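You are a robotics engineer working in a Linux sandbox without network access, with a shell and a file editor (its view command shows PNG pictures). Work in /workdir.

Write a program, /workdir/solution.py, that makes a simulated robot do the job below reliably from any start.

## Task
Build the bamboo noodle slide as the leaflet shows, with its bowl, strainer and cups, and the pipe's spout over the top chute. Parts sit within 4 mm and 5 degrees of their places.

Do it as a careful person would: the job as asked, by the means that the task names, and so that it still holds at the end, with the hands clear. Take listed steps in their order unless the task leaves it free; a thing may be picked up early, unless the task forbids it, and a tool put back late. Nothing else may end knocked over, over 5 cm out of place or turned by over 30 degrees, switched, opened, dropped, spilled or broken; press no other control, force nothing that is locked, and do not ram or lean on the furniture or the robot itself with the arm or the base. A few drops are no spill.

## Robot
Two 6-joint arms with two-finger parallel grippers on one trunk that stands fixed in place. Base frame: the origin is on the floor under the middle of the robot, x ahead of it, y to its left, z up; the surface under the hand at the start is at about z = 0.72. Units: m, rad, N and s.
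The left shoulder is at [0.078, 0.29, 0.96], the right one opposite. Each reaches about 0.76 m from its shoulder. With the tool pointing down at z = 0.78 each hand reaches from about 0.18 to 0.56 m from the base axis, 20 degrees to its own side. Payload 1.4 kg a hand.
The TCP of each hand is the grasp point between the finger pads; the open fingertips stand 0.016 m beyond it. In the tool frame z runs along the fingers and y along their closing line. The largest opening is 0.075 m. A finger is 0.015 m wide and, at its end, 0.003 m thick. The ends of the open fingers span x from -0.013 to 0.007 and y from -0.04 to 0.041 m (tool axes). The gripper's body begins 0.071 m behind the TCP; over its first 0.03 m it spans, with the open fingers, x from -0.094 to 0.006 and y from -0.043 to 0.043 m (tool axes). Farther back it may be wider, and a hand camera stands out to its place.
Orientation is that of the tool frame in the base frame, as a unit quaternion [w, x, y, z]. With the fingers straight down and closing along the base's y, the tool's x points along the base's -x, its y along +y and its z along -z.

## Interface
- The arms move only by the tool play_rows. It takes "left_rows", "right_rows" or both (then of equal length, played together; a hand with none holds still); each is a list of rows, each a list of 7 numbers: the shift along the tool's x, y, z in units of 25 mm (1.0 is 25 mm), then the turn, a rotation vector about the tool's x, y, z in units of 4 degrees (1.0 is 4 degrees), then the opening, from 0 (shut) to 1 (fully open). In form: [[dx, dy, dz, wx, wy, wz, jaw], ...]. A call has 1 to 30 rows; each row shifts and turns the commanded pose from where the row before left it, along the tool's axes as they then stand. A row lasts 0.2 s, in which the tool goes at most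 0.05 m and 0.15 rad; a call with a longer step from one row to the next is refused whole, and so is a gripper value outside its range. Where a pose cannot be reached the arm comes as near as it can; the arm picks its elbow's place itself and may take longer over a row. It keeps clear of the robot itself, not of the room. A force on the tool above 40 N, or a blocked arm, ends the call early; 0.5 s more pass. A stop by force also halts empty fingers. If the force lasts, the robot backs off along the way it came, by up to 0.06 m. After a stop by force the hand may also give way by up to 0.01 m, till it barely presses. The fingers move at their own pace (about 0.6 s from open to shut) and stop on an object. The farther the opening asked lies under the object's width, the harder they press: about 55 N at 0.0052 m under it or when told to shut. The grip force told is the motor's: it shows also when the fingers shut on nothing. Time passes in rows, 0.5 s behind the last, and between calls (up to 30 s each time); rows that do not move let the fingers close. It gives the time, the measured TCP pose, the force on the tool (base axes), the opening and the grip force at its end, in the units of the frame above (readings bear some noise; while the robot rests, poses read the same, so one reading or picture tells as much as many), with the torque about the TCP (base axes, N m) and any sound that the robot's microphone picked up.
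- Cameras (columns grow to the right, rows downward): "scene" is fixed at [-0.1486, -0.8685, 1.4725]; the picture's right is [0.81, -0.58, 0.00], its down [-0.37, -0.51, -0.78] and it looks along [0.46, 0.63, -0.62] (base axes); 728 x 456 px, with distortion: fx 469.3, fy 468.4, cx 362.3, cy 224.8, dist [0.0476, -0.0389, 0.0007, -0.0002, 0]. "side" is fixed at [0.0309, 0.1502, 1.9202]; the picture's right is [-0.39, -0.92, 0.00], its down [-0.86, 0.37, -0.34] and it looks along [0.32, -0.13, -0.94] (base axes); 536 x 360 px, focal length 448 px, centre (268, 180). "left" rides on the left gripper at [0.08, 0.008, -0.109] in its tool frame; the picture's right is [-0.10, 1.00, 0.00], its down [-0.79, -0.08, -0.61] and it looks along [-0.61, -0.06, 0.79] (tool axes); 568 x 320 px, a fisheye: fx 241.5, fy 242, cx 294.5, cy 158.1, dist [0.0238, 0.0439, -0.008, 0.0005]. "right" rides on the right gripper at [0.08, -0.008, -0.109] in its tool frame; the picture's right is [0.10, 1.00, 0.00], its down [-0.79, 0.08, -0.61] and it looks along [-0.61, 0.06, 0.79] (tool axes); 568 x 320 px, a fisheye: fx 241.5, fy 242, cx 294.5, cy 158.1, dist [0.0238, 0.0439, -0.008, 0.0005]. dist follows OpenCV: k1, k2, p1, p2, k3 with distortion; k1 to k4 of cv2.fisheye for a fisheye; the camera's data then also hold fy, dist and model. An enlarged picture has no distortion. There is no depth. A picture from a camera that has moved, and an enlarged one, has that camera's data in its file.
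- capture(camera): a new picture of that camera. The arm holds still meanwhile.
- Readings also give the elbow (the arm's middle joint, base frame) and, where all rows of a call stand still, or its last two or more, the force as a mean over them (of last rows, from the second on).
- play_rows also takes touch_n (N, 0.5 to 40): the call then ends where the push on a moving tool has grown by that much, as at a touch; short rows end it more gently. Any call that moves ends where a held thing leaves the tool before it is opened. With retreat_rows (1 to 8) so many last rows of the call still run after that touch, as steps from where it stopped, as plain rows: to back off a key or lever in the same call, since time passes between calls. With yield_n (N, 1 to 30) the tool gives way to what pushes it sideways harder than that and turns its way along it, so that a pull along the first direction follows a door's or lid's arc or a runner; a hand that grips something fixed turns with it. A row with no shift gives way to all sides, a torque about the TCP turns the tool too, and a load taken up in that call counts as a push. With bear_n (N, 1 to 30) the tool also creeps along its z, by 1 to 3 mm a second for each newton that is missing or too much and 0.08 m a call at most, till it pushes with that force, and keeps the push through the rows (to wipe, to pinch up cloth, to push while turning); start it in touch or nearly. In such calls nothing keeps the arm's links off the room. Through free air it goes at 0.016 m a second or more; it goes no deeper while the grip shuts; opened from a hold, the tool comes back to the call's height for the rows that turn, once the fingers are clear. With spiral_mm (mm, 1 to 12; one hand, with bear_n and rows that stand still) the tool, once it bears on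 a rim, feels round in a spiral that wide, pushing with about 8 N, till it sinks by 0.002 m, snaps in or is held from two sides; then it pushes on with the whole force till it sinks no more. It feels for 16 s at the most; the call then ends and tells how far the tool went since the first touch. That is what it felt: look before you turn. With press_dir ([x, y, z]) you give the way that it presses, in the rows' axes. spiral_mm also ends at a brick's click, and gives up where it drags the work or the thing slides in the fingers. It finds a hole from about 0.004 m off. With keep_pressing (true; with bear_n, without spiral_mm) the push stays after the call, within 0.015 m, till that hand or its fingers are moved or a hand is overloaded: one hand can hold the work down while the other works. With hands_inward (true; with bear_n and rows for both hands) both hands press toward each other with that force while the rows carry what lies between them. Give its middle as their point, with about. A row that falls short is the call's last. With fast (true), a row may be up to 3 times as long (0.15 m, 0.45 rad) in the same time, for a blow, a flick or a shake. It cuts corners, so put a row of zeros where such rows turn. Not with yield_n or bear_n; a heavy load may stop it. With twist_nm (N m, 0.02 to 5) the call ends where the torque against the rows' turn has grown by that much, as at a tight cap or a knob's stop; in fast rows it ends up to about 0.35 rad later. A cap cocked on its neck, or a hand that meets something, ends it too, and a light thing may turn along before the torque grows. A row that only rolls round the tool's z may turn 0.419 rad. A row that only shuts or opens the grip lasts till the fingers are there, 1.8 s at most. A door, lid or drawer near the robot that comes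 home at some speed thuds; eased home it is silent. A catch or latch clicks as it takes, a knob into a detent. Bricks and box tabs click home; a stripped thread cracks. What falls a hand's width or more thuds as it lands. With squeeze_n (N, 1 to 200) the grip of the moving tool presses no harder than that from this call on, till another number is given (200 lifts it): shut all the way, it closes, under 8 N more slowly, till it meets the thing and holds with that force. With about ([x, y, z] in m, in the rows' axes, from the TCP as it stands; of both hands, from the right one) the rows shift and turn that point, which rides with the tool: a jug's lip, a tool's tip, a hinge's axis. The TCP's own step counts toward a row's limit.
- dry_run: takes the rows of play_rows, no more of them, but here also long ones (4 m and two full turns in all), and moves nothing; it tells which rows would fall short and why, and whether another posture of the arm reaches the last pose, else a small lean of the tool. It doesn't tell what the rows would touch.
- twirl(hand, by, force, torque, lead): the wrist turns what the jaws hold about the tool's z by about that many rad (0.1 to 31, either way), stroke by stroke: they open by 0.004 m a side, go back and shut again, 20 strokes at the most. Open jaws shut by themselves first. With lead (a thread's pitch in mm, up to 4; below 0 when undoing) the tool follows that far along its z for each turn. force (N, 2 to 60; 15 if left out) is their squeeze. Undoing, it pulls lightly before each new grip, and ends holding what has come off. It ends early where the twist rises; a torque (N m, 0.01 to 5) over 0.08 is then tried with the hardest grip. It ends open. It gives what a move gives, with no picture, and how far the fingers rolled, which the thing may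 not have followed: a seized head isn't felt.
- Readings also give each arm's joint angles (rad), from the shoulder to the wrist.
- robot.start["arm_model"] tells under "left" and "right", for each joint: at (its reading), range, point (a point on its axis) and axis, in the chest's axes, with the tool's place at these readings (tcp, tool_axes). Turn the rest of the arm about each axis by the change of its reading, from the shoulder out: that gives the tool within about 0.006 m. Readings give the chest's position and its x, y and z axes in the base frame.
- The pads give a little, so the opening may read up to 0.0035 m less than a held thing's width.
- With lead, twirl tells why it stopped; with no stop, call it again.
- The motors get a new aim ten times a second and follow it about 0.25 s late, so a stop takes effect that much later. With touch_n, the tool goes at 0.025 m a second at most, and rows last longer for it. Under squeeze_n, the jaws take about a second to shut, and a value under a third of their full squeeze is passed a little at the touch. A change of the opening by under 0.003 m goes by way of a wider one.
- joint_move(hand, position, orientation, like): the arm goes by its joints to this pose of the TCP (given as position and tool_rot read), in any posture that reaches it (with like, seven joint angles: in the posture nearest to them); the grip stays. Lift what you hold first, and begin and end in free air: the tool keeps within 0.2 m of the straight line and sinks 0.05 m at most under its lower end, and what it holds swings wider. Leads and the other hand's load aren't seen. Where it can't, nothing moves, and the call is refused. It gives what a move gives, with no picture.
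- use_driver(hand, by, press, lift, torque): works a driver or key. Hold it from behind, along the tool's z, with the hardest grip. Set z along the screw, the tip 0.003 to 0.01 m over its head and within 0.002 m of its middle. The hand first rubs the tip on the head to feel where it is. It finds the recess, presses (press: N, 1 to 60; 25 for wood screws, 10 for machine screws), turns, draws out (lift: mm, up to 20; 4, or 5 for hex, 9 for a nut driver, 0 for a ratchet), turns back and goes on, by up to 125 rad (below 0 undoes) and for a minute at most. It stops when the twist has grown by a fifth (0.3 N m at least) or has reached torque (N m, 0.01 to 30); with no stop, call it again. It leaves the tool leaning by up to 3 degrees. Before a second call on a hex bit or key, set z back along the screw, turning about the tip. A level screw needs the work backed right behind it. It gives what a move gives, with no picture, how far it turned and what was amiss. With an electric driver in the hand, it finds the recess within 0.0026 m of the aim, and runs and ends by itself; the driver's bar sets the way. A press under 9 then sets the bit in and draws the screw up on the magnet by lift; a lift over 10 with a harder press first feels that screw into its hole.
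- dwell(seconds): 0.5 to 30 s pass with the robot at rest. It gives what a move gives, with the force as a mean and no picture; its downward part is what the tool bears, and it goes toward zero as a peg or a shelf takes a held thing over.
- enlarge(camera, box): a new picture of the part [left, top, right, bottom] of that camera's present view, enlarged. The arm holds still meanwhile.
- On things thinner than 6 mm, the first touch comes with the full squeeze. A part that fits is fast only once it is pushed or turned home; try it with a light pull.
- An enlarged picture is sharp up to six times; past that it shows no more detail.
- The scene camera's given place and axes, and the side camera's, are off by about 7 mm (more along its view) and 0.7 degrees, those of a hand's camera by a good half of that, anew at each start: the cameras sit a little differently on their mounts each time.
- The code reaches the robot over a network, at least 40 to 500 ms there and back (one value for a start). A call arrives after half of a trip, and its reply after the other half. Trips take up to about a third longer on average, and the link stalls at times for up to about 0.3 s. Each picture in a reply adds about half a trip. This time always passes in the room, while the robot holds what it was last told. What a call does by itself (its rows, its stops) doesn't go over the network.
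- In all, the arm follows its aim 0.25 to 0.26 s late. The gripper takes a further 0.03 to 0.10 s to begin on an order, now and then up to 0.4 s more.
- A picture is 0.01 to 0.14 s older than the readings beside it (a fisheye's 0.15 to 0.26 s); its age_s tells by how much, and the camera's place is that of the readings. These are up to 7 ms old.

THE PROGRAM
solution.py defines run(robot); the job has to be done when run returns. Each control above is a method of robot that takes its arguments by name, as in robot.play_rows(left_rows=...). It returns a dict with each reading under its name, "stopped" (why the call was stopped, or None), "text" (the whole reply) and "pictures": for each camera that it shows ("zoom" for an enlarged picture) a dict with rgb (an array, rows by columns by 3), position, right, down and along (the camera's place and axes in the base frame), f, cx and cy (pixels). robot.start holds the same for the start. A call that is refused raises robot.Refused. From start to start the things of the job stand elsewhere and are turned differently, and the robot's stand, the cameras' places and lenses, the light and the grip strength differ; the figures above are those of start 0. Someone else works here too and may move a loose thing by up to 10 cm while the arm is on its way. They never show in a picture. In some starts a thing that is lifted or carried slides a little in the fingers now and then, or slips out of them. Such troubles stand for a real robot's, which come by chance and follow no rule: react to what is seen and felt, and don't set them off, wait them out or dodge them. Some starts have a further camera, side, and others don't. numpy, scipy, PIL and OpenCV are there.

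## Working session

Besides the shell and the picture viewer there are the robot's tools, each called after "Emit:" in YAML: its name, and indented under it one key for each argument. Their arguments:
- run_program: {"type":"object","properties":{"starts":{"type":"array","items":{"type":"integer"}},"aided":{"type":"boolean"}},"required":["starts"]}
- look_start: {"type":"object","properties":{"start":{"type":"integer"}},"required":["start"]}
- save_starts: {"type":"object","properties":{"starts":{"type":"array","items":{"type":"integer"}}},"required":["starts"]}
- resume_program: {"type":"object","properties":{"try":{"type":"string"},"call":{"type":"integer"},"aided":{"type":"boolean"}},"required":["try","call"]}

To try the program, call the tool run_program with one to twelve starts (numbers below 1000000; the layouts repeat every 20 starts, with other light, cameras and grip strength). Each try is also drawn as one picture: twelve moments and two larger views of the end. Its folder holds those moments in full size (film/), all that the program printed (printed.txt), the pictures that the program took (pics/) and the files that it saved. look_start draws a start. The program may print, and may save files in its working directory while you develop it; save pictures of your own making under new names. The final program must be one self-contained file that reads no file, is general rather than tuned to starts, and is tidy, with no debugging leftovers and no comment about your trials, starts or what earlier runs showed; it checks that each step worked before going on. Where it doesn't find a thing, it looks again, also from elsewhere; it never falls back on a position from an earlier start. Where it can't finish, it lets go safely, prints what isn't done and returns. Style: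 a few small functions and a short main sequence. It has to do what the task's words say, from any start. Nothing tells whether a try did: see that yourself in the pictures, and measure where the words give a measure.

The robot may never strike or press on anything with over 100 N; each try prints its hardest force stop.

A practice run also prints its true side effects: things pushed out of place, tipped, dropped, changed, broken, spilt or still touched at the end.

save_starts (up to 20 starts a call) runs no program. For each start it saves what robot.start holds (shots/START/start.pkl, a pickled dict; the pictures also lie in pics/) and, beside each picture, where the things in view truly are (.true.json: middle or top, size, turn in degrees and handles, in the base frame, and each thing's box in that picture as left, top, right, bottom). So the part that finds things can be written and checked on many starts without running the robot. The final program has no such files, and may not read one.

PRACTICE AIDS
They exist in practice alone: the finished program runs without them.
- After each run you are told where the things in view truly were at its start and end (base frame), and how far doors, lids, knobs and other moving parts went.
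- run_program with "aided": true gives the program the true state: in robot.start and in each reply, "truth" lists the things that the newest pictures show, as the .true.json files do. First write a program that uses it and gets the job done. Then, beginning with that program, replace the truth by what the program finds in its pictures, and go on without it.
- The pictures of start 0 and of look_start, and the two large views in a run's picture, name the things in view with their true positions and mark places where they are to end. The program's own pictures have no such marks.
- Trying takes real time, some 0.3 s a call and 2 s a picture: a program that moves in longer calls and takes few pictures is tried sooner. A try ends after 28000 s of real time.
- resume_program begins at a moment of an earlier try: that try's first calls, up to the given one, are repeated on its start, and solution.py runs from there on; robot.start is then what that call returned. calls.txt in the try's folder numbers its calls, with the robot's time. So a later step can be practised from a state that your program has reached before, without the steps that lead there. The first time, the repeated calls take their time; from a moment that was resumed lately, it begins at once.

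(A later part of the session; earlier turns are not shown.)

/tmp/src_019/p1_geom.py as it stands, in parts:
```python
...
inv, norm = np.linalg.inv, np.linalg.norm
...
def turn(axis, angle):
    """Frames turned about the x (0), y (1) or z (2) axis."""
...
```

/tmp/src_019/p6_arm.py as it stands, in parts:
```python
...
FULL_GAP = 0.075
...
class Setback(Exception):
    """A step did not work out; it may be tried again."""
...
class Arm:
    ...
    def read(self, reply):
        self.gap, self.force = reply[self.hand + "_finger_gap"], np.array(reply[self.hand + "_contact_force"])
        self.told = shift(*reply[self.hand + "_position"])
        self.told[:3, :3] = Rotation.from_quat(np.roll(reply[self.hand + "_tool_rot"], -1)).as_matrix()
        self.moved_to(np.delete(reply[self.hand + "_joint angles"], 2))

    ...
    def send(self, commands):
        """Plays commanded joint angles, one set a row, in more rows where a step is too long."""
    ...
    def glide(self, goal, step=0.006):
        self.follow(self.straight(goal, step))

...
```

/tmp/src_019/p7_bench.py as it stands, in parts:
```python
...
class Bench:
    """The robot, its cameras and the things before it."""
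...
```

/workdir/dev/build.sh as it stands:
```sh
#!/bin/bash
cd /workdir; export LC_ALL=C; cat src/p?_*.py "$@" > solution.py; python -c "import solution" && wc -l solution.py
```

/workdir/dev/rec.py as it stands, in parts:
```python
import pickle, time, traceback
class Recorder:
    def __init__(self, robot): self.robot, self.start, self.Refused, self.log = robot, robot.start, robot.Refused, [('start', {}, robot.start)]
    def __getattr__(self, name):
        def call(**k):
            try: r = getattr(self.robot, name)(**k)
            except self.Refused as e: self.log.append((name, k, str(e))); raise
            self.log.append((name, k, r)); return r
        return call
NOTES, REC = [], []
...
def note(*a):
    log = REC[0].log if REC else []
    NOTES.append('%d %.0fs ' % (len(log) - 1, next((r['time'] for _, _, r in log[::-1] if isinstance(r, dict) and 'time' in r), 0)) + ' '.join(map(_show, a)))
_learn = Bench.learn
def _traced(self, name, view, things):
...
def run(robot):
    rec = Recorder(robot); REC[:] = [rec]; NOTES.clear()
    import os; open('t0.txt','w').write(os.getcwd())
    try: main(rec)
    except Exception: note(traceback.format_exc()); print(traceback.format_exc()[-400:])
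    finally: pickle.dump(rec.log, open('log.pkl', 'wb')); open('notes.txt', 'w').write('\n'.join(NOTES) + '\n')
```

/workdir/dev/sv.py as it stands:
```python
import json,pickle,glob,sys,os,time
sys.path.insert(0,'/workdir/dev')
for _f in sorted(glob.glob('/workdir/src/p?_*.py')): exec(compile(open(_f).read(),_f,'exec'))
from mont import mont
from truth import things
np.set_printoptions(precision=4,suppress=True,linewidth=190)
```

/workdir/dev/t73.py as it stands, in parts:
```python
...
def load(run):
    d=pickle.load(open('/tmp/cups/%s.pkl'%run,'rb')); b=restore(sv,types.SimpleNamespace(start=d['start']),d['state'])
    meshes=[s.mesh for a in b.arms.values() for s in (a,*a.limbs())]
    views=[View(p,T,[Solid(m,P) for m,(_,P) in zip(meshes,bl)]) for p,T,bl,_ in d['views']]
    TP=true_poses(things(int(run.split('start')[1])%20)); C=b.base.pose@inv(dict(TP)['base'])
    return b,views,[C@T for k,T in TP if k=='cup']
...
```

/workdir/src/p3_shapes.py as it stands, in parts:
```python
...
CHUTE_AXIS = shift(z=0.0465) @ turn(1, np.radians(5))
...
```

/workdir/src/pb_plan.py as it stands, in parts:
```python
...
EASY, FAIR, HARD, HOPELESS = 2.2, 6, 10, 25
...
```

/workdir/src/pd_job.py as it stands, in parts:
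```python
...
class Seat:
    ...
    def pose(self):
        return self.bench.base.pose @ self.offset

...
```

```bash
cd /workdir/dev; cat again.py; cat t60.py; cat sum.sh; cat t17.py; wc -l fake.py
```

```text
"""again(run, n): replays a run with its own solution.py up to (not incl.) call n; gives module, bench, frames' locals, log."""
import pickle, sys, types, numpy as np, cv2, time
from mont import mont
np.set_printoptions(precision=4,suppress=True,linewidth=190)
class Replay:
    class Refused(Exception): pass
    def __init__(s,d,n): s.log=pickle.load(open(d+'/log.pkl','rb')); s.start=s.log[0][2]; s.i=0; s.n=n
    def __getattr__(s,name):
        if name.startswith('__'): raise AttributeError
        def call(**k):
            if s.i+1>=min(s.n,len(s.log)): raise EOFError
            s.i+=1
            n,kk,r=s.log[s.i]; assert n==name,(s.i,n,name)
            if isinstance(r,str): raise s.Refused(r)
            return r
        return call
def load(run):
    d='/workdir/runs/'+run; m=types.ModuleType('m'); exec(compile(open(d+'/solution.py').read(),d+'/solution.py','exec'),m.__dict__); return m
def again(run,n,patch=None):
    m=load(run); r=Replay('/workdir/runs/'+run,n); m.note=lambda *a:None; loc={}
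    if patch: patch(m,r)
    try: m.main(r)
    except EOFError:
        tb=sys.exc_info()[2]
        while tb: loc.update(tb.tb_frame.f_locals); tb=tb.tb_next
    return m,loc.get('bench'),loc,r
def truth(r,i=None):
    for k in range(r.i if i is None else i,-1,-1):
        x=r.log[k][2]
        if isinstance(x,dict) and 'truth' in x: return x['truth']['things'] if isinstance(x['truth'],dict) else x['truth']
def overlay(m,view,solids,k=1,n=None):
    im=cv2.resize(view.picture['rgb'][:,:,::-1],None,fx=k,fy=k,interpolation=cv2.INTER_CUBIC); sk=m.Sketch(view,solids)
    for i in range(n or len(solids)):
        p,_,s=sk.edges(i,3000)
        for u in view.project(m.apply(solids[i].pose,p)): cv2.circle(im,tuple(np.round((u+.5)*k-.5).astype(int)),int(k>=3),(255,0,255),-1)
    return im
from again import *
L=pickle.load(open('/workdir/runs/'+sys.argv[1]+'/log.pkl','rb')); a,b=int(sys.argv[2]),int(sys.argv[3]); last=None
for i in range(a,b):
    n,k,x=L[i]
    if isinstance(x,str): continue
    tr=x['truth']['things'] if isinstance(x['truth'],dict) else x['truth']
    s=[(t['centre'],t.get('yaw'),t['tilt']) for t in tr if sys.argv[4] in t['name']]
    if s!=last and s: print(i,n,x.get('time'),s)
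    last=s or last
#!/bin/bash
for d in /workdir/runs/$1_*; do echo "== $d $(stat -c %y $d/t0.txt | cut -c12-19) $(stat -c %y $d/notes.txt | cut -c12-19)"; grep -E "move|SETBACK|Trace|Error|stirred" $d/notes.txt | awk '{if($3=="move") printf "%s:%s%s%s(%.1f) ", $1,substr($4,1,3),toupper(substr($5,1,1)),($NF=="True"?"":">"),$6; else if($3=="stirred") printf "~%s ", $7; else print "\n   " $0}'; echo; done
from fake import *
for f in ('m_full.py','rec.py'):
    if os.path.exists(f): exec(compile(open(f).read(),f,'exec'),sys.modules['sv'].__dict__)
import sv
for n in map(int,sys.argv[1:]):
    os.makedirs(f'/tmp/f{n}',exist_ok=True); os.chdir(f'/tmp/f{n}')
    r=Fake(n); t=time.time(); sv.run(r); os.remove('log.pkl'); B=inv(dict(r.parts)['base'])
    print(n,'sim %.0f calls %d pics %d wall %.0f'%(r.time,r.calls,r.pics,time.time()-t),[e for e in r.events if e[0]=='TOUCH'],flush=True)
72 fake.py
```

```bash
cd /workdir/dev; cp -r ../src /tmp/src_020pre; python - <<'E'
s=open('rec.py').read()
s=s.replace("""class Recorder:
    def __init__(self, robot): self.robot, self.start, self.Refused, self.log = robot, robot.start, robot.Refused, [('start', {}, robot.start)]
""","""class Log:
    def __init__(self): self.f, self.n, self.time = open('log.stream', 'wb'), -1, 0
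    def append(self, entry):
        pickle.dump(entry, self.f); self.n += 1
        if isinstance(entry[2], dict): self.time = entry[2].get('time', self.time)
class Recorder:
    def __init__(self, robot):
        self.robot, self.start, self.Refused, self.log = robot, robot.start, robot.Refused, Log(); self.log.append(('start', {}, robot.start))
""")
a=s.index("    log = REC[0].log if REC else []"); b=s.index("_learn = Bench.learn")
s=s[:a]+"""    NOTES.append('%d %.0fs ' % ((REC[0].log.n, REC[0].log.time) if REC else (0, 0)) + ' '.join(map(_show, a)))
    if REC: open('notes.txt', 'a').write(NOTES[-1] + '\\n')
"""+s[b:]
s=s.replace("finally: pickle.dump(rec.log, open('log.pkl', 'wb')); open('notes.txt', 'w').write('\\n'.join(NOTES) + '\\n')","finally: rec.log.f.close(); open('notes.txt', 'w').write('\\n'.join(NOTES) + '\\n')")
open('rec.py','w').write(s)
open('conv.py','w').write('''import pickle, sys, glob, os
for n in sys.argv[1:]:
    for p in glob.glob(f'/workdir/runs/{n}*/log.stream'):
        L=[]; f=open(p,'rb')
        try:
            while 1: L.append(pickle.load(f))
        except Exception: pass
        pickle.dump(L,open(p[:-6]+'pkl','wb')); os.remove(p)
''')
t=open('t17.py').read().replace("os.remove('log.pkl')","os.remove('log.stream')"); open('t17.py','w').write(t)
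open('drop2.py','w').write('''

import os
DICE, DROPPED = np.random.default_rng(1), []
_carry, _best_move, _steps = carry, best_move, leaflet_steps
def leaflet_steps(bench): return _steps(bench)[4:13]
def inspect(bench, seats): pass
def best_move(bench, things, goal, loose):
    fallen = [t for t in things if t.kind == "chute" and t in DROPPED and sum(bench.mishaps[a, t] for a in bench.arms.values()) < 4]
    if fallen and len(things) > 1:
        move = _best_move(bench, fallen, goal, loose)
        note("fallen", move.cost, fallen[0].pose[:3, 3], fallen[0].pose[2, 2])
        if move.cost < HOPELESS: return move
    return _best_move(bench, things, goal, loose)
def carry(bench, arm, goals):
    if arm.held.kind == "chute" and arm.held not in DROPPED:
        DROPPED.append(arm.held); centre = arm.held.pose @ CHUTE_AXIS
        for angle in DICE.permutation([0.65, -0.65]):
            with contextlib.suppress(Setback):
                arm.glide(centre @ turn(0, angle) @ inv(centre) @ arm.pose, 0.008); break
        note("DROP", arm.held.pose[:3, 3], angle)
        arm.opening = FULL_GAP
        with contextlib.suppress(Setback): arm.send([arm.command] * 6)
        arm.opening = 0
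        raise Setback("forced drop")
    return _carry(bench, arm, goals)
_run = run
def run(robot):
    global DICE
    DICE = np.random.default_rng(int(os.getcwd().split('start')[-1]) if 'start' in os.getcwd() else 0); DROPPED.clear()
    _run(robot)
''')
E
cat rec.py | sed -n 1,40p; cd /workdir/dev; OMP_NUM_THREADS=1 timeout 560 python t17.py 11 2>&1 | tail -5
```

```text
import pickle, time, traceback
class Log:
    def __init__(self): self.f, self.n, self.time = open('log.stream', 'wb'), -1, 0
    def append(self, entry):
        pickle.dump(entry, self.f); self.n += 1
        if isinstance(entry[2], dict): self.time = entry[2].get('time', self.time)
class Recorder:
    def __init__(self, robot):
        self.robot, self.start, self.Refused, self.log = robot, robot.start, robot.Refused, Log(); self.log.append(('start', {}, robot.start))
    def __getattr__(self, name):
        def call(**k):
            try: r = getattr(self.robot, name)(**k)
            except self.Refused as e: self.log.append((name, k, str(e))); raise
            self.log.append((name, k, r)); return r
        return call
NOTES, REC = [], []
def _show(a):
    if isinstance(a, Thing): return a.kind
    if isinstance(a, np.ndarray) and a.dtype == complex: return str(a.real.round().astype(int))
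    if isinstance(a, np.ndarray) and a.shape == (6,): return '[%.1f %.1f %.1f | %.1f %.1f %.1f]' % (*(a[:3] * 1e3), *np.degrees(a[3:]))
    if isinstance(a, np.ndarray): return str(a.round(3 if abs(a).max() < 1 else 1))
    return '%.3g' % a if isinstance(a, (float, np.floating)) else str(a)
def note(*a):
    NOTES.append('%d %.0fs ' % ((REC[0].log.n, REC[0].log.time) if REC else (0, 0)) + ' '.join(map(_show, a)))
    if REC: open('notes.txt', 'a').write(NOTES[-1] + '\n')
_learn = Bench.learn
def _traced(self, name, view, things):
    shares = _learn(self, name, view, things)
    note('   see', name, *('%s %.2f' % (getattr(t, 'kind', 'hand'), v) for t, v in shares.items()))
    return shares
Bench.learn = _traced
def run(robot):
    rec = Recorder(robot); REC[:] = [rec]; NOTES.clear()
    import os; open('t0.txt','w').write(os.getcwd())
    try: main(rec)
    except Exception: note(traceback.format_exc()); print(traceback.format_exc()[-400:])
    finally: rec.log.f.close(); open('notes.txt', 'w').write('\n'.join(NOTES) + '\n')
The slide is built.
11 sim 637 calls 192 pics 299 wall 217 []
```

```bash
cd /workdir; dev/build.sh dev/rec.py dev/drop2.py; rm -rf __pycache__
```

```text
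1986 solution.py
```

Emit:
run_program:
  starts: [400,402,404,407,408,410,414,415]
  aided: true

```text
start 400: the program ran to its end; ended at 676 s after 387 calls; force stops 0; side effects: none; picture: runs/020_start400/film.png
truly, at the start (base frame, m): noodle slide base middle [0.433, -0.099, 0.737], turned -89.0 degrees; short red banded post middle [0.394, -0.509, 0.748], turned -167.0 degrees; short red banded post middle [0.261, -0.162, 0.748], turned -88.0 degrees; bamboo chute middle [0.314, 0.164, 0.748], turned -179.0 degrees; medium yellow banded post middle [0.407, -0.365, 0.787], turned -97.0 degrees; medium yellow banded post middle [0.4, -0.422, 0.787], turned -97.0 degrees; bamboo chute middle [0.438, 0.236, 0.748], turned -2.0 degrees; tall blue banded post middle [0.465, -0.372, 0.812], turned -97.0 degrees; tall blue banded post middle [0.458, -0.429, 0.812], turned -97.0 degrees; bamboo chute middle [0.483, 0.391, 0.748], turned 135.0 degrees; bamboo water pipe middle [0.584, -0.444, 0.838], turned -71.0 degrees; blue drip bowl middle [0.34, -0.605, 0.741], turned -102.0 degrees; woven strainer middle [0.241, -0.384, 0.737], turned -82.0 degrees; white dipping cup middle [0.229, 0.015, 0.745], turned 31.0 degrees; white dipping cup middle [0.241, -0.232, 0.745], turned -3.0 degrees; cane holder middle [0.432, -0.397, 0.734], turned -97.0 degrees
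truly, at the end (base frame, m): noodle slide base middle [0.433, -0.099, 0.737], turned -89.0 degrees; short red banded post middle [0.377, -0.023, 0.766], turned -144.0 degrees; short red banded post middle [0.38, -0.153, 0.766], turned -171.0 degrees; bamboo chute middle [0.508, -0.073, 0.91], turned -89.0 degrees; medium yellow banded post middle [0.43, -0.085, 0.791], turned 121.0 degrees; medium yellow banded post middle [0.5, -0.195, 0.791], turned -56.0 degrees; bamboo chute middle [0.379, -0.108, 0.81], turned -89.0 degrees; tall blue banded post middle [0.506, 0.013, 0.816], turned 23.0 degrees; tall blue banded post middle [0.509, -0.118, 0.816], turned -64.0 degrees; bamboo chute middle [0.454, -0.123, 0.86], turned 122.0 degrees; bamboo water pipe middle [0.584, -0.444, 0.838], turned -71.0 degrees; blue drip bowl middle [0.34, -0.605, 0.741], turned -102.0 degrees; woven strainer middle [0.241, -0.384, 0.737], turned -82.0 degrees; white dipping cup middle [0.229, 0.015, 0.745], turned 31.0 degrees; white dipping cup middle [0.241, -0.232, 0.745], turned -3.0 degrees; cane holder middle [0.432, -0.397, 0.734], turned -97.0 degrees
Setback: forced drop
Setback: the chute is not where it was
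Setback: forced drop
Setback: forced drop
The slide is built.

start 402: the program ran to its end; ended at 832 s after 406 calls; force stops 0; side effects: none; picture: runs/020_start402/film.png
truly, at the start (base frame, m): noodle slide base middle [0.489, -0.141, 0.737], turned -88.0 degrees; short red banded post middle [0.395, -0.56, 0.748], turned -147.0 degrees; short red banded post middle [0.281, -0.257, 0.748], turned -55.0 degrees; bamboo chute middle [0.456, 0.113, 0.748], turned 178.0 degrees; medium yellow banded post middle [0.529, -0.433, 0.787], turned -95.0 degrees; medium yellow banded post middle [0.524, -0.491, 0.787], turned -95.0 degrees; bamboo chute middle [0.45, 0.185, 0.748], turned -1.0 degrees; tall blue banded post middle [0.587, -0.438, 0.812], turned -95.0 degrees; tall blue banded post middle [0.582, -0.496, 0.812], turned -95.0 degrees; bamboo chute middle [0.537, 0.311, 0.748], turned 178.0 degrees; bamboo water pipe middle [0.696, -0.482, 0.838], turned 49.0 degrees; blue drip bowl middle [0.346, -0.685, 0.741], turned -150.0 degrees; woven strainer middle [0.301, -0.472, 0.737], turned 163.0 degrees; white dipping cup middle [0.306, -0.016, 0.745], turned 53.0 degrees; white dipping cup middle [0.287, -0.159, 0.745], turned 155.0 degrees; cane holder middle [0.555, -0.464, 0.734], turned -95.0 degrees
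truly, at the end (base frame, m): noodle slide base middle [0.489, -0.141, 0.737], turned -88.0 degrees; short red banded post middle [0.431, -0.066, 0.766], turned -70.0 degrees; short red banded post middle [0.436, -0.196, 0.766], turned -143.0 degrees; bamboo chute middle [0.434, -0.151, 0.81], turned -88.0 degrees; medium yellow banded post middle [0.486, -0.126, 0.791], turned -101.0 degrees; medium yellow banded post middle [0.557, -0.235, 0.791], turned -66.0 degrees; bamboo chute middle [0.51, -0.164, 0.86], turned 123.0 degrees; tall blue banded post middle [0.564, -0.158, 0.816], turned -46.0 degrees; tall blue banded post middle [0.559, -0.028, 0.816], turned -110.0 degrees; bamboo chute middle [0.532, 0.381, 0.74], turned 177.0 degrees; bamboo water pipe middle [0.696, -0.482, 0.838], turned 49.0 degrees; blue drip bowl middle [0.346, -0.685, 0.741], turned -150.0 degrees; woven strainer middle [0.301, -0.472, 0.737], turned 163.0 degrees; white dipping cup middle [0.306, -0.016, 0.745], turned 53.0 degrees; white dipping cup middle [0.287, -0.159, 0.745], turned 155.0 degrees
Setback: forced drop
Setback: forced drop
Setback: forced drop
Setback: no hand can bring the chute on the blue posts
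Setback: no hand can bring the chute on the blue posts
Setback: no hand can bring the chute on the blue posts
Setback: no hand can bring the chute on the blue posts
Setback: no hand can bring the chute on the blue posts
Setback: no hand can bring the chute on the blue posts
Not in place: the chute on the blue posts

start 404: the program ran to its end; ended at 1200 s after 454 calls; force stops 0; side effects: none; picture: runs/020_start404/film.png
truly, at the start (base frame, m): noodle slide base middle [0.572, 0.0, 0.737], turned -90.0 degrees; short red banded post middle [0.369, -0.445, 0.748], turned 98.0 degrees; short red banded post middle [0.439, -0.211, 0.732], turned -135.0 degrees; bamboo chute middle [0.518, 0.261, 0.748], turned 180.0 degrees; medium yellow banded post middle [0.548, -0.269, 0.787], turned -91.0 degrees; medium yellow banded post middle [0.548, -0.327, 0.787], turned -91.0 degrees; bamboo chute middle [0.651, 0.338, 0.748], turned 0.0 degrees; tall blue banded post middle [0.606, -0.269, 0.812], turned -91.0 degrees; tall blue banded post middle [0.606, -0.327, 0.812], turned -91.0 degrees; bamboo chute middle [0.528, 0.472, 0.748], turned 0.0 degrees; bamboo water pipe middle [0.68, -0.385, 0.838], turned -135.0 degrees; blue drip bowl middle [0.57, -0.443, 0.741], turned 96.0 degrees; woven strainer middle [0.358, -0.232, 0.737], turned -115.0 degrees; white dipping cup middle [0.394, 0.084, 0.745], turned -167.0 degrees; white dipping cup middle [0.381, -0.045, 0.745], turned 29.0 degrees; cane holder middle [0.577, -0.298, 0.734], turned -91.0 degrees
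truly, at the end (base frame, m): noodle slide base middle [0.572, 0.0, 0.737], turned -90.0 degrees; short red banded post middle [0.517, 0.077, 0.766], turned 116.0 degrees; short red banded post middle [0.511, -0.055, 0.765], turned -114.0 degrees; bamboo chute middle [0.518, 0.261, 0.748], turned 180.0 degrees; medium yellow banded post middle [0.548, -0.269, 0.787], turned -91.0 degrees; medium yellow banded post middle [0.548, -0.327, 0.787], turned -91.0 degrees; bamboo chute middle [0.651, 0.338, 0.748], turned 0.0 degrees; tall blue banded post middle [0.606, -0.269, 0.812], turned -91.0 degrees; tall blue banded post middle [0.606, -0.327, 0.812], turned -91.0 degrees; bamboo chute middle [0.528, 0.472, 0.748], turned 0.0 degrees; bamboo water pipe middle [0.68, -0.385, 0.838], turned -135.0 degrees; blue drip bowl middle [0.57, -0.443, 0.741], turned 96.0 degrees; woven strainer middle [0.357, -0.232, 0.737], turned -115.0 degrees; white dipping cup middle [0.394, 0.084, 0.745], turned -167.0 degrees; white dipping cup middle [0.381, -0.045, 0.745], turned 29.0 degrees
Setback: the red does not sit right
Setback: no hand can bring a red post
Setback: no hand can bring a red post
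Setback: no hand can bring a red post
Setback: no hand can bring a red post
Setback: no hand can bring a red post
Not in place: a red post, the chute on the red posts, a yellow post, a yellow post, the chute on the yellow posts, a blue post, a blue post, the chute on the blue posts

start 407: the program ran to its end; ended at 3558 s after 1455 calls; force stops 0; side effects: none; picture: runs/020_start407/film.png
truly, at the start (base frame, m): noodle slide base middle [0.566, -0.107, 0.737], turned -89.0 degrees; short red banded post middle [0.361, -0.238, 0.748], turned 108.0 degrees; short red banded post middle [0.296, -0.159, 0.748], turned 88.0 degrees; bamboo chute middle [0.505, 0.158, 0.748], turned 178.0 degrees; medium yellow banded post middle [0.511, -0.358, 0.787], turned -90.0 degrees; medium yellow banded post middle [0.511, -0.416, 0.787], turned -90.0 degrees; bamboo chute middle [0.549, 0.235, 0.748], turned -5.0 degrees; tall blue banded post middle [0.569, -0.358, 0.812], turned -90.0 degrees; tall blue banded post middle [0.569, -0.416, 0.812], turned -90.0 degrees; bamboo chute middle [0.452, 0.391, 0.748], turned 37.0 degrees; bamboo water pipe middle [0.55, -0.48, 0.838], turned -71.0 degrees; blue drip bowl middle [0.435, -0.541, 0.741], turned 10.0 degrees; woven strainer middle [0.346, -0.383, 0.737], turned 129.0 degrees; white dipping cup middle [0.323, 0.184, 0.745], turned -66.0 degrees; white dipping cup middle [0.331, -0.016, 0.745], turned -85.0 degrees; cane holder middle [0.54, -0.387, 0.734], turned -90.0 degrees
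truly, at the end (base frame, m): noodle slide base middle [0.566, -0.107, 0.737], turned -89.0 degrees; short red banded post middle [0.51, -0.031, 0.766], turned -55.0 degrees; short red banded post middle [0.511, -0.161, 0.766], turned -16.0 degrees; bamboo chute middle [0.641, -0.081, 0.91], turned -89.0 degrees; medium yellow banded post middle [0.633, -0.201, 0.791], turned -7.0 degrees; medium yellow banded post middle [0.56, -0.091, 0.791], turned -52.0 degrees; bamboo chute middle [0.574, -0.13, 0.769], turned -117.0 degrees; tall blue banded post middle [0.64, 0.004, 0.816], turned -69.0 degrees; tall blue banded post middle [0.641, -0.127, 0.816], turned 26.0 degrees; bamboo chute middle [0.6, -0.112, 0.832], turned 99.0 degrees; bamboo water pipe middle [0.55, -0.48, 0.838], turned -71.0 degrees; blue drip bowl middle [0.435, -0.541, 0.741], turned 10.0 degrees; woven strainer middle [0.346, -0.383, 0.737], turned 129.0 degrees; white dipping cup middle [0.323, 0.184, 0.745], turned -66.0 degrees; white dipping cup middle [0.331, -0.016, 0.745], turned -85.0 degrees
Setback: forced drop
Setback: forced drop
Setback: forced drop
Setback: the right arm was stopped: right hand out of reach, approached as far as the arm can
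Setback: no hand can bring the chute on the red posts
Setback: no hand can bring the chute on the red posts
Setback: no hand can bring the chute on the red posts
Setback: no hand can bring the chute on the red posts
Setback: no hand can bring the chute on the red posts
Not in place: the chute on the red posts, the chute on the yellow posts

start 408: the program ran to its end; ended at 1876 s after 788 calls; force stops 0; side effects: none; picture: runs/020_start408/film.png
truly, at the start (base frame, m): noodle slide base middle [0.54, -0.114, 0.737], turned -89.0 degrees; short red banded post middle [0.36, -0.231, 0.748], turned 130.0 degrees; short red banded post middle [0.67, -0.434, 0.762], turned 160.0 degrees; bamboo chute middle [0.463, 0.157, 0.748], turned -179.0 degrees; medium yellow banded post middle [0.567, -0.376, 0.787], turned -94.0 degrees; medium yellow banded post middle [0.563, -0.434, 0.787], turned -94.0 degrees; bamboo chute middle [0.596, 0.23, 0.748], turned -3.0 degrees; tall blue banded post middle [0.625, -0.381, 0.812], turned -94.0 degrees; tall blue banded post middle [0.621, -0.439, 0.812], turned -94.0 degrees; bamboo chute middle [0.534, 0.378, 0.748], turned 149.0 degrees; bamboo water pipe middle [0.572, -0.543, 0.838], turned -56.0 degrees; blue drip bowl middle [0.348, -0.527, 0.741], turned -26.0 degrees; woven strainer middle [0.317, -0.321, 0.737], turned -98.0 degrees; white dipping cup middle [0.377, 0.067, 0.745], turned -50.0 degrees; white dipping cup middle [0.342, -0.059, 0.745], turned -170.0 degrees; cane holder middle [0.594, -0.407, 0.734], turned -94.0 degrees
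truly, at the end (base frame, m): noodle slide base middle [0.54, -0.114, 0.737], turned -89.0 degrees; short red banded post middle [0.484, -0.037, 0.766], turned -22.0 degrees; short red banded post middle [0.486, -0.168, 0.766], turned -78.0 degrees; bamboo chute middle [0.477, 0.203, 0.74], turned -164.0 degrees; medium yellow banded post middle [0.606, -0.21, 0.791], turned -28.0 degrees; medium yellow banded post middle [0.537, -0.1, 0.791], turned -61.0 degrees; bamboo chute middle [0.385, -0.125, 0.737], turned -94.0 degrees; tall blue banded post middle [0.703, -0.246, 0.798], turned -29.0 degrees; tall blue banded post middle [0.434, 0.229, 0.798], turned -47.0 degrees; bamboo chute middle [0.561, -0.138, 0.86], turned 122.0 degrees; bamboo water pipe middle [0.572, -0.543, 0.838], turned -56.0 degrees; blue drip bowl middle [0.348, -0.527, 0.741], turned -26.0 degrees; woven strainer middle [0.317, -0.321, 0.737], turned -98.0 degrees; white dipping cup middle [0.377, 0.067, 0.745], turned -50.0 degrees; white dipping cup middle [0.339, -0.059, 0.745], turned -169.0 degrees
Setback: no hand can bring a red post
Setback: forced drop
Setback: the yellow does not sit right
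Setback: forced drop
Setback: forced drop
Setback: the chute does not sit right
Setback: the chute does not sit right
Setback: no hand can bring the chute on the red posts
Setback: no hand can bring the chute on the red posts
Setback: no hand can bring the chute on the red posts
Setback: no hand can bring the chute on the red posts
Setback: no hand can bring the chute on the red posts
Not in place: the chute on the red posts, a blue post, a blue post, the chute on the blue posts

start 410: the program ran to its end; ended at 734 s after 366 calls; force stops 0; side effects: none; picture: runs/020_start410/film.png
truly, at the start (base frame, m): noodle slide base middle [0.518, -0.059, 0.737], turned -91.0 degrees; short red banded post middle [0.325, -0.203, 0.748], turned -170.0 degrees; short red banded post middle [0.295, -0.516, 0.748], turned 21.0 degrees; bamboo chute middle [0.432, 0.208, 0.748], turned 179.0 degrees; medium yellow banded post middle [0.513, -0.301, 0.787], turned -90.0 degrees; medium yellow banded post middle [0.512, -0.359, 0.787], turned -90.0 degrees; bamboo chute middle [0.488, 0.282, 0.748], turned -2.0 degrees; tall blue banded post middle [0.571, -0.301, 0.812], turned -90.0 degrees; tall blue banded post middle [0.57, -0.359, 0.812], turned -90.0 degrees; bamboo chute middle [0.462, 0.441, 0.748], turned 127.0 degrees; bamboo water pipe middle [0.317, -0.256, 0.838], turned -152.0 degrees; blue drip bowl middle [0.482, -0.48, 0.741], turned -22.0 degrees; woven strainer middle [0.336, -0.122, 0.737], turned -93.0 degrees; white dipping cup middle [0.333, 0.1, 0.745], turned 19.0 degrees; white dipping cup middle [0.323, -0.006, 0.745], turned -102.0 degrees; cane holder middle [0.541, -0.33, 0.734], turned -90.0 degrees
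truly, at the end (base frame, m): noodle slide base middle [0.518, -0.059, 0.737], turned -91.0 degrees; short red banded post middle [0.462, -0.111, 0.766], turned -178.0 degrees; short red banded post middle [0.464, 0.019, 0.766], turned 59.0 degrees; bamboo chute middle [0.538, -0.083, 0.86], turned 120.0 degrees; medium yellow banded post middle [0.516, -0.044, 0.791], turned -153.0 degrees; medium yellow banded post middle [0.581, -0.157, 0.791], turned -90.0 degrees; bamboo chute middle [0.463, -0.066, 0.81], turned -91.0 degrees; tall blue banded post middle [0.592, -0.08, 0.816], turned -105.0 degrees; tall blue banded post middle [0.595, 0.05, 0.816], turned -131.0 degrees; bamboo chute middle [0.499, 0.468, 0.74], turned 123.0 degrees; bamboo water pipe middle [0.317, -0.256, 0.838], turned -152.0 degrees; blue drip bowl middle [0.482, -0.48, 0.741], turned -22.0 degrees; woven strainer middle [0.336, -0.122, 0.737], turned -93.0 degrees; white dipping cup middle [0.333, 0.1, 0.745], turned 19.0 degrees; white dipping cup middle [0.323, -0.006, 0.745], turned -102.0 degrees
Setback: forced drop
Setback: forced drop
Setback: forced drop
Setback: no hand can bring the chute on the blue posts
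Setback: no hand can bring the chute on the blue posts
Setback: no hand can bring the chute on the blue posts
Setback: no hand can bring the chute on the blue posts
Setback: no hand can bring the chute on the blue posts
Not in place: the chute on the blue posts

start 414: the program ran to its end; ended at 1052 s after 487 calls; force stops 0; side effects: none; picture: runs/020_start414/film.png
truly, at the start (base frame, m): noodle slide base middle [0.527, -0.09, 0.737], turned -90.0 degrees; short red banded post middle [0.45, -0.329, 0.732], turned 4.0 degrees; short red banded post middle [0.479, -0.547, 0.748], turned -86.0 degrees; bamboo chute middle [0.494, 0.151, 0.748], turned -180.0 degrees; medium yellow banded post middle [0.504, -0.379, 0.787], turned -89.0 degrees; medium yellow banded post middle [0.505, -0.437, 0.787], turned -89.0 degrees; bamboo chute middle [0.51, 0.239, 0.748], turned 2.0 degrees; tall blue banded post middle [0.562, -0.378, 0.812], turned -89.0 degrees; tall blue banded post middle [0.563, -0.436, 0.812], turned -89.0 degrees; bamboo chute middle [0.576, 0.393, 0.748], turned 132.0 degrees; bamboo water pipe middle [0.687, -0.395, 0.838], turned -79.0 degrees; blue drip bowl middle [0.398, -0.585, 0.741], turned 91.0 degrees; woven strainer middle [0.335, -0.369, 0.737], turned -85.0 degrees; white dipping cup middle [0.34, -0.095, 0.745], turned -73.0 degrees; white dipping cup middle [0.357, -0.179, 0.745], turned 12.0 degrees; cane holder middle [0.533, -0.408, 0.734], turned -89.0 degrees
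truly, at the end (base frame, m): noodle slide base middle [0.525, -0.089, 0.737], turned -91.0 degrees; short red banded post middle [0.469, -0.142, 0.766], turned -78.0 degrees; short red banded post middle [0.471, -0.012, 0.766], turned -16.0 degrees; bamboo chute middle [0.546, -0.114, 0.86], turned 120.0 degrees; medium yellow banded post middle [0.588, -0.187, 0.791], turned 17.0 degrees; medium yellow banded post middle [0.523, -0.075, 0.791], turned -105.0 degrees; bamboo chute middle [0.47, -0.097, 0.81], turned -91.0 degrees; tall blue banded post middle [0.6, -0.111, 0.816], turned -14.0 degrees; tall blue banded post middle [0.602, 0.02, 0.816], turned -143.0 degrees; bamboo chute middle [0.618, 0.431, 0.74], turned 128.0 degrees; bamboo water pipe middle [0.687, -0.395, 0.838], turned -79.0 degrees; blue drip bowl middle [0.398, -0.585, 0.741], turned 91.0 degrees; woven strainer middle [0.335, -0.369, 0.737], turned -85.0 degrees; white dipping cup middle [0.34, -0.095, 0.745], turned -73.0 degrees; white dipping cup middle [0.357, -0.179, 0.745], turned 12.0 degrees
Setback: no hand can bring a red post
Setback: no hand can bring a red post
Setback: no hand can bring a red post
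Setback: no hand can bring a red post
Setback: no hand can bring a red post
Setback: forced drop
Setback: forced drop
Setback: forced drop
Setback: no hand can bring the chute on the blue posts
Setback: no hand can bring the chute on the blue posts
Setback: no hand can bring the chute on the blue posts
Setback: no hand can bring the chute on the blue posts
Setback: no hand can bring the chute on the blue posts
Not in place: the chute on the blue posts

start 415: the program ran to its end; ended at 706 s after 390 calls; force stops 0; side effects: none; picture: runs/020_start415/film.png
truly, at the start (base frame, m): noodle slide base middle [0.559, -0.089, 0.737], turned 89.0 degrees; short red banded post middle [0.415, -0.201, 0.748], turned 2.0 degrees; short red banded post middle [0.481, -0.548, 0.748], turned 15.0 degrees; bamboo chute middle [0.551, 0.154, 0.748], turned -180.0 degrees; medium yellow banded post middle [0.589, -0.377, 0.787], turned -83.0 degrees; medium yellow banded post middle [0.596, -0.434, 0.787], turned -83.0 degrees; bamboo chute middle [0.519, 0.222, 0.748], turned 2.0 degrees; tall blue banded post middle [0.647, -0.37, 0.812], turned -83.0 degrees; tall blue banded post middle [0.653, -0.428, 0.812], turned -83.0 degrees; bamboo chute middle [0.468, 0.37, 0.748], turned -136.0 degrees; bamboo water pipe middle [0.55, -0.537, 0.838], turned 13.0 degrees; blue drip bowl middle [0.377, -0.526, 0.741], turned -88.0 degrees; woven strainer middle [0.371, -0.316, 0.737], turned -7.0 degrees; white dipping cup middle [0.365, 0.14, 0.745], turned 66.0 degrees; white dipping cup middle [0.367, 0.038, 0.745], turned 124.0 degrees; cane holder middle [0.621, -0.402, 0.734], turned -83.0 degrees
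truly, at the end (base frame, m): noodle slide base middle [0.559, -0.089, 0.737], turned 89.0 degrees; short red banded post middle [0.613, -0.167, 0.766], turned 40.0 degrees; short red banded post middle [0.615, -0.037, 0.766], turned 22.0 degrees; bamboo chute middle [0.484, -0.113, 0.91], turned 90.0 degrees; medium yellow banded post middle [0.495, 0.009, 0.791], turned -39.0 degrees; medium yellow banded post middle [0.562, -0.103, 0.791], turned -96.0 degrees; bamboo chute middle [0.539, -0.064, 0.86], turned -60.0 degrees; tall blue banded post middle [0.483, -0.198, 0.816], turned 33.0 degrees; tall blue banded post middle [0.484, -0.068, 0.816], turned 15.0 degrees; bamboo chute middle [0.615, -0.082, 0.81], turned 89.0 degrees; bamboo water pipe middle [0.55, -0.537, 0.838], turned 13.0 degrees; blue drip bowl middle [0.377, -0.526, 0.741], turned -88.0 degrees; woven strainer middle [0.371, -0.316, 0.737], turned -7.0 degrees; white dipping cup middle [0.365, 0.14, 0.745], turned 66.0 degrees; white dipping cup middle [0.367, 0.038, 0.745], turned 124.0 degrees
Setback: forced drop
Setback: forced drop
Setback: the left arm was stopped: left hand out of reach, approached as far as the arm can
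Setback: forced drop
Setback: the left arm was stopped: left hand out of reach, approached as far as the arm can
The slide is built.
```

```bash
cd /workdir; python dev/conv.py 020; dev/sum.sh 020 | cut -c1-900
```

```text
== /workdir/runs/020_start400 05:07:24 05:31:33
30:redR(1.9) 57:redR(2.1) 84:chuL(2.0) 
   98 248s SETBACK forced drop
107:chuL(3.1) 135:yelR(1.5) 165:yelR(2.2) 195:chuR(2.0) 
   207 416s SETBACK the chute is not where it was
213:chuL(2.1) 
   227 454s SETBACK forced drop
236:chuL(3.4) 268:bluR(2.1) 298:bluR(1.8) 327:chuR(2.4) 
   340 617s SETBACK forced drop
349:chuR(3.9) 
== /workdir/runs/020_start402 05:06:46 05:35:23
29:redR(1.9) 56:redR(2.0) 85:chuR(1.8) 
   98 264s SETBACK forced drop
107:chuR(6.5) 136:yelR(1.6) 164:yelR(3.0) 192:chuL(2.4) 
   206 460s SETBACK forced drop
241:chuL>(7.2) 
   254 531s SETBACK forced drop
263:chuL>(13.8) 289:chuR(2.1) 322:bluR(2.1) 353:bluR(2.5) 
   385 780s SETBACK no hand can bring the chute on the blue posts

   389 780s SETBACK no hand can bring the chute on the blue posts

   393 780s SETBACK no hand can bring the chute on the blue posts

   397 780s SETBACK no hand can bring the chute on the blue posts

   401 780s SETBACK no hand can bring the chute on the blue posts

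   405 780s SETBACK no hand can bring the chute on the blue posts

== /workdir/runs/020_start404 05:07:21 05:46:24
26:redR(2.8) ~11.0 58:redR>(23.6) 81:redR>(9.8) 104:redR(4.5) 
   136 352s SETBACK the red does not sit right

   200 492s SETBACK no hand can bring a red post

   261 661s SETBACK no hand can bring a red post

   324 836s SETBACK no hand can bring a red post

   386 1013s SETBACK no hand can bring a red post

   454 1196s SETBACK no hand can bring a red post

== /workdir/runs/020_start407 05:07:26 06:58:43
28:redR(2.1) 58:redR(2.2) 89:chuL(2.2) 
   103 255s SETBACK forced drop
112:chuL(3.7) 140:yelR(2.2) ~9.5 172:yelR(3.5) ~12.0 201:chuR(2.6) 
   214 436s SETBACK forced drop
223:chuL>(8.1) 310:chuL>(6.8) 397:chuR(3.2) 427:chuR>(21.2) 517:chuR(1.9) 547:chuR>(20.5) 633:chuR(1.9) 665:chuL>(22.2) 752:chuR(2.1) 781:chuR>(22.6) 868:chuR(1.9) 899:chuL>(6.7) 
   913 2153s SETBACK forced drop
922:chuL>(9.6) 948:chuR(3.4) 980:bluR(5.1) 1016:bluR(6.6) 1045:chuR(23.6) 
   1070 2446s SETBACK the right arm was stopped: right hand out of reach, approached as far as the arm can

   1145 2621s SETBACK no hand can bring the chute on the red posts

   1227 2832s SETBACK no hand can bring the chute on the red posts

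   1301 3026s SETBACK no hand can bring the chute on the red posts

   1377 3250s SETBACK no hand can bring the chute on the red posts

   1455 3506s SETBACK no hand can bring the chute on the red posts

== /workdir/runs/020_start408 05:06:40 06:04:49
49:redR(2.1) 
   126 364s SETBACK no hand can bring a red post
156:bluR>(2.7) 182:bluR>(1.9) 205:redR(3.7) 234:chuL(3.6) 
   248 632s SETBACK forced drop
257:chuL(4.5) 285:yelR(2.0) ~7.8 315:yelR(3.1) 
   337 766s SETBACK the yellow does not sit right
341:chuR(2.5) 
   354 800s SETBACK forced drop
363:chuL(2.9) 
   377 852s SETBACK forced drop
386:chuL(3.8) 
   416 900s SETBACK the chute does not sit right
420:chuR(2.0) 
   447 942s SETBACK the chute does not sit right
451:chuR(3.3) ~2.5 
   539 1141s SETBACK no hand can bring the chute on the red posts

   601 1318s SETBACK no hand can bring the chute on the red posts

   663 1501s SETBACK no hand can bring the chute on the red posts

   726 1679s SETBACK no hand can bring the chute on the red posts

   788 1875s SETBACK no hand can bring the chute on the red posts

== /workdir/runs/020_start410 05:06:45 05:32:30
28:redR(2.1) 61:redL(2.7) ~10.1 88:chuL(1.8) 
   101 277s SETBACK forced drop
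110:chuL(3.3) 140:yelR(2.0) 171:yelR(3.1) ~10.2 201:chuR(2.5) 
   214 473s SETBACK forced drop
223:chuL(3.9) 254:bluR(3.7) 286:bluR(3.9) 316:chuL>(6.5) 
   330 673s SETBACK forced drop

   349 679s SETBACK no hand can bring the chute on the blue posts

   353 679s SETBACK no hand can bring the chute on the blue posts

   357 679s SETBACK no hand can bring the chute on the blue posts

   361 679s SETBACK no hand can bring the chute on the blue posts

   365 679s SETBACK no hand can bring the chute on the blue posts

== /workdir/runs/020_start414 05:06:46 05:46:29
27:redR(2.1) 56:redR>(13.8) 
   78 227s SETBACK no hand can bring a red post

   82 227s SETBACK no hand can bring a red post

   86 227s SETBACK no hand can bring a red post

   90 227s SETBACK no hand can bring a red post

   94 227s SETBACK no hand can bring a red post
98:redL>(11.8) 123:redL(5.5) ~7.1 156:chuL(2.0) 
   169 553s SETBACK forced drop
178:chuL(3.2) 208:yelR(1.9) 240:yelR(3.1) 269:chuR(2.5) 
   282 741s SETBACK forced drop
301:chuL(3.3) 332:bluR(3.8) ~4.1 365:bluR(4.0) ~7.3 399:chuL>(6.8) 
   413 974s SETBACK forced drop

   471 1004s SETBACK no hand can bring the chute on the blue posts

   475 1004s SETBACK no hand can bring the chute on the blue posts

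   479 1004s SETBACK no hand can bring the chute on the blue posts

   483 1004s SETBACK no hand can bring the chute on the blue posts

   487 1004s SETBACK no hand can bring the chute on the blue posts

== /workdir/runs/020_start415 05:07:26 05:33:54
27:redR(2.3) ~10.8 54:redR(2.6) ~11.0 84:chuL(3.2) 
   99 248s SETBACK forced drop
118:chuL(5.2) 
   132 305s SETBACK forced drop
141:chuL(5.5) 
   169 363s SETBACK the left arm was stopped: left hand out of reach, approached as far as the arm can
174:yelR(1.8) 202:yelR(2.0) ~11.0 229:chuL>(2.0) 
   243 487s SETBACK forced drop
252:chuL(3.9) 298:bluR(1.9) 327:bluR(2.1) 358:chuL(3.6) 
   385 700s SETBACK the left arm was stopped: left hand out of reach, approached as far as the arm can
```

```bash
cd /workdir; grep -v " see " runs/020_start404/notes.txt | cut -c1-150 | head -120
```

```text
24 50s sighted chute [0.531 0.473 0.72 ] 1 nan
24 50s sought 2 chute [0.531 0.473 0.72 ]
24 50s sighted chute [0.521 0.261 0.72 ] 1 nan
24 50s sought 2 chute [0.521 0.261 0.72 ]
24 50s sighted chute [0.655 0.338 0.72 ] 1 nan
24 50s sought 2 chute [0.655 0.338 0.72 ]
24 50s sighted strainer [ 0.36  -0.233  0.72 ] 1 nan
24 50s sought 2 strainer [ 0.36  -0.233  0.72 ]
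24 50s sighted yellow [ 0.55  -0.268  0.734] 1 nan
24 50s sought 2 yellow [ 0.55  -0.268  0.734]
24 50s sighted yellow [ 0.547 -0.327  0.734] 1 nan
24 50s sought 2 yellow [ 0.547 -0.327  0.734]
24 50s sighted blue [ 0.609 -0.271  0.734] 1 nan
24 50s sought 2 blue [ 0.609 -0.271  0.734]
24 50s sighted blue [ 0.606 -0.327  0.734] 1 nan
24 50s sought 2 blue [ 0.606 -0.327  0.734]
24 50s sighted holder [ 0.579 -0.299  0.72 ] 1 nan
24 50s sought 2 holder [ 0.579 -0.299  0.72 ]
24 50s sighted leaflet [ 0.748 -0.115  0.72 ] 1 nan
24 50s sought 2 leaflet [ 0.748 -0.115  0.72 ]
26 50s sighted pipe [ 0.698 -0.37   0.72 ] 1 nan
26 50s sought 2 pipe [ 0.698 -0.37   0.72 ]
26 50s sighted bowl [ 0.57  -0.438  0.72 ] 1 nan
26 50s sought 2 bowl [ 0.57  -0.438  0.72 ]
26 50s sighted red [ 0.369 -0.445  0.72 ] 1 nan
26 50s sought 2 red [ 0.369 -0.445  0.72 ]
26 50s sighted red [ 0.421 -0.188  0.732] 6.12e-17 nan
26 50s sought 2 red [ 0.421 -0.188  0.732]
26 50s sighted cup [ 0.383 -0.045  0.72 ] 1 nan
26 50s sought 2 cup [ 0.383 -0.045  0.72 ]
26 50s sighted cup [0.396 0.085 0.72 ] 1 nan
26 50s sought 2 cup [0.396 0.085 0.72 ]
26 50s move red right 2.78 red [-4.1 -4.7 38.1 | -56.0 122.8 24.6] True
32 121s at grasp [0.8 0.4 0.1 | -0.1 0.2 0.3]
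33 122s gap 0.0225
37 125s in hand red 3 5 0.59 0.6 0.55 0.39 0.2 0.6
37 125s slid [0.4 0.0 -0.1 | 0.2 -0.1 0.2]
43 136s in hand red 3 5 0.57 0.56 0.49 0.23 0.12 0.57
43 136s slid [0.7 0.4 -1.0 | 0.3 0.1 0.0]
45 140s ran up red [0.3 2.9 28.5 | 0.5 0.1 0.0] [0. 0.]
47 144s ran up red [-1.6 0.0 25.4 | 0.5 0.4 -0.0] [-0.1 -1.2]
48 146s lowered red [-1.8 0.1 13.1 | 0.5 0.5 0.0] [ 0.3 -0.3  3.6]
49 153s stirred red [0.1 -0.0 11.0 | 0.2 0.1 -0.0] [-3.5 -0.2 -0.6]
50 155s pressed red [-0.4 -0.6 -1.6 | 0.0 0.1 0.0] [-4.1 -2.2  3.1]
51 155s seen down red [-1.0 1.0 -0.6 | -0.1 0.3 -0.0]
54 160s released red [-0.6 0.7 -0.3 | 0.1 1.2 0.0]
58 160s move red right 23.6 red [-12.9 2.8 16.4 | 123.9 -13.4 117.9] False
64 202s at grasp [-0.6 -0.2 -0.1 | 0.0 0.3 -0.2]
65 203s gap 0.0225
67 206s in hand red 1 37 0.55 0.54 0.44 0.19 0.18 0.545
67 206s slid [0.4 -0.4 0.1 | 0.0 1.3 -1.7]
71 216s in hand red 2 37 0.52 0.52 0.45 0.15 0.11 0.525
71 216s slid [-0.9 0.1 1.1 | 0.0 -1.3 -0.0]
74 224s set red [1.3 -0.3 -0.3 | -0.1 -0.2 0.0] [ 0.4 -0.1  3.1]
77 228s released red [1.1 -0.6 0.3 | -0.5 0.5 0.0]
81 228s move red right 9.81 red [-14.0 0.0 24.0 | 132.2 -0.0 122.1] False
87 265s at grasp [1.0 -0.4 0.5 | 0.3 0.3 0.1]
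88 266s gap 0.0227
91 269s in hand red 2 37 0.45 0.46 0.36 0.17 0.09 0.458
91 269s slid [0.4 0.1 0.3 | 0.1 0.9 -0.5]
94 278s in hand red 2 37 0.46 0.45 0.31 0.08 0.08 0.459
94 278s slid [1.4 -0.0 -2.1 | 0.1 0.2 0.0]
97 286s set red [-0.2 -1.2 0.2 | -0.1 -0.3 0.0] [0.4 0.3 3.5]
100 290s released red [0.2 -0.6 -0.6 | 0.3 -0.4 -0.0]
104 290s move red right 4.54 red [-10.4 -0.0 42.2 | -0.0 118.1 0.0] True
111 312s at grasp [0.5 0.2 0.2 | 0.2 0.0 0.2]
112 313s gap 0.0227
116 316s in hand red 3 37 0.42 0.42 0.38 0.3 0.23 0.422
116 316s slid [0.2 0.7 1.3 | -0.3 0.1 -0.2]
122 330s in hand red 3 37 0.41 0.41 0.34 0.17 0.13 0.41
122 330s slid [1.0 -0.1 -1.7 | 0.1 0.8 0.1]
124 336s ran up red [-2.1 1.0 29.1 | 0.5 0.1 -0.0] [0. 0.]
126 339s ran up red [-1.7 2.8 28.4 | 1.0 0.5 0.0] [ 0.859 -0.39 ]
128 342s ran up red [-0.1 0.7 27.0 | 0.6 0.2 -0.0] [ 1.5 -1.5]
129 345s lowered red [0.7 -0.7 9.4 | 0.5 0.2 -0.0] [-2.4 -0.3  2.8]
130 348s pressed red [-0.6 1.9 1.4 | 0.6 0.3 0.0] [-6.6 -2.9  5.2]
131 348s seen down red [-1.4 3.4 1.9 | 0.8 0.5 -0.0]
136 352s SETBACK the red does not sit right
140 352s stock red 0.247
142 352s closer red 0.226
147 361s stock red 0.246
149 361s closer red 0.238
150 361s sighted red [ 0.312 -0.688  0.72 ] 1 0.247
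151 361s sighted red [ 0.312 -0.688  0.72 ] 1 0.19
151 361s sought 1 red True
173 421s stock red 0.294
175 421s closer red 0.255
175 421s sought 2 red True
198 492s stock red 0.285
200 492s closer red 0.239
200 492s sought 3 red True
200 492s SETBACK no hand can bring a red post
204 492s stock red 0.329
206 492s closer red 0.257
210 492s stock red 0.23
212 492s closer red 0.249
212 492s sought 1 red True
234 582s stock red 0.277
236 582s closer red 0.234
236 582s sought 2 red True
259 661s stock red 0.26
261 661s closer red 0.251
261 661s sought 3 red True
261 661s SETBACK no hand can bring a red post
265 661s stock red 0.205
267 661s closer red 0.257
271 661s stock red 0.245
273 661s closer red 0.239
274 661s sighted red [ 0.311 -0.688  0.72 ] 1 0.235
275 661s sighted red [ 0.311 -0.688  0.72 ] 1 0.237
275 661s sought 1 red True
298 762s stock red 0.252
300 762s closer red 0.241
300 762s sought 2 red True
322 836s stock red 0.259
324 836s closer red 0.236
324 836s sought 3 red True
324 836s SETBACK no hand can bring a red post
328 836s stock red 0.22
330 836s closer red 0.248
```

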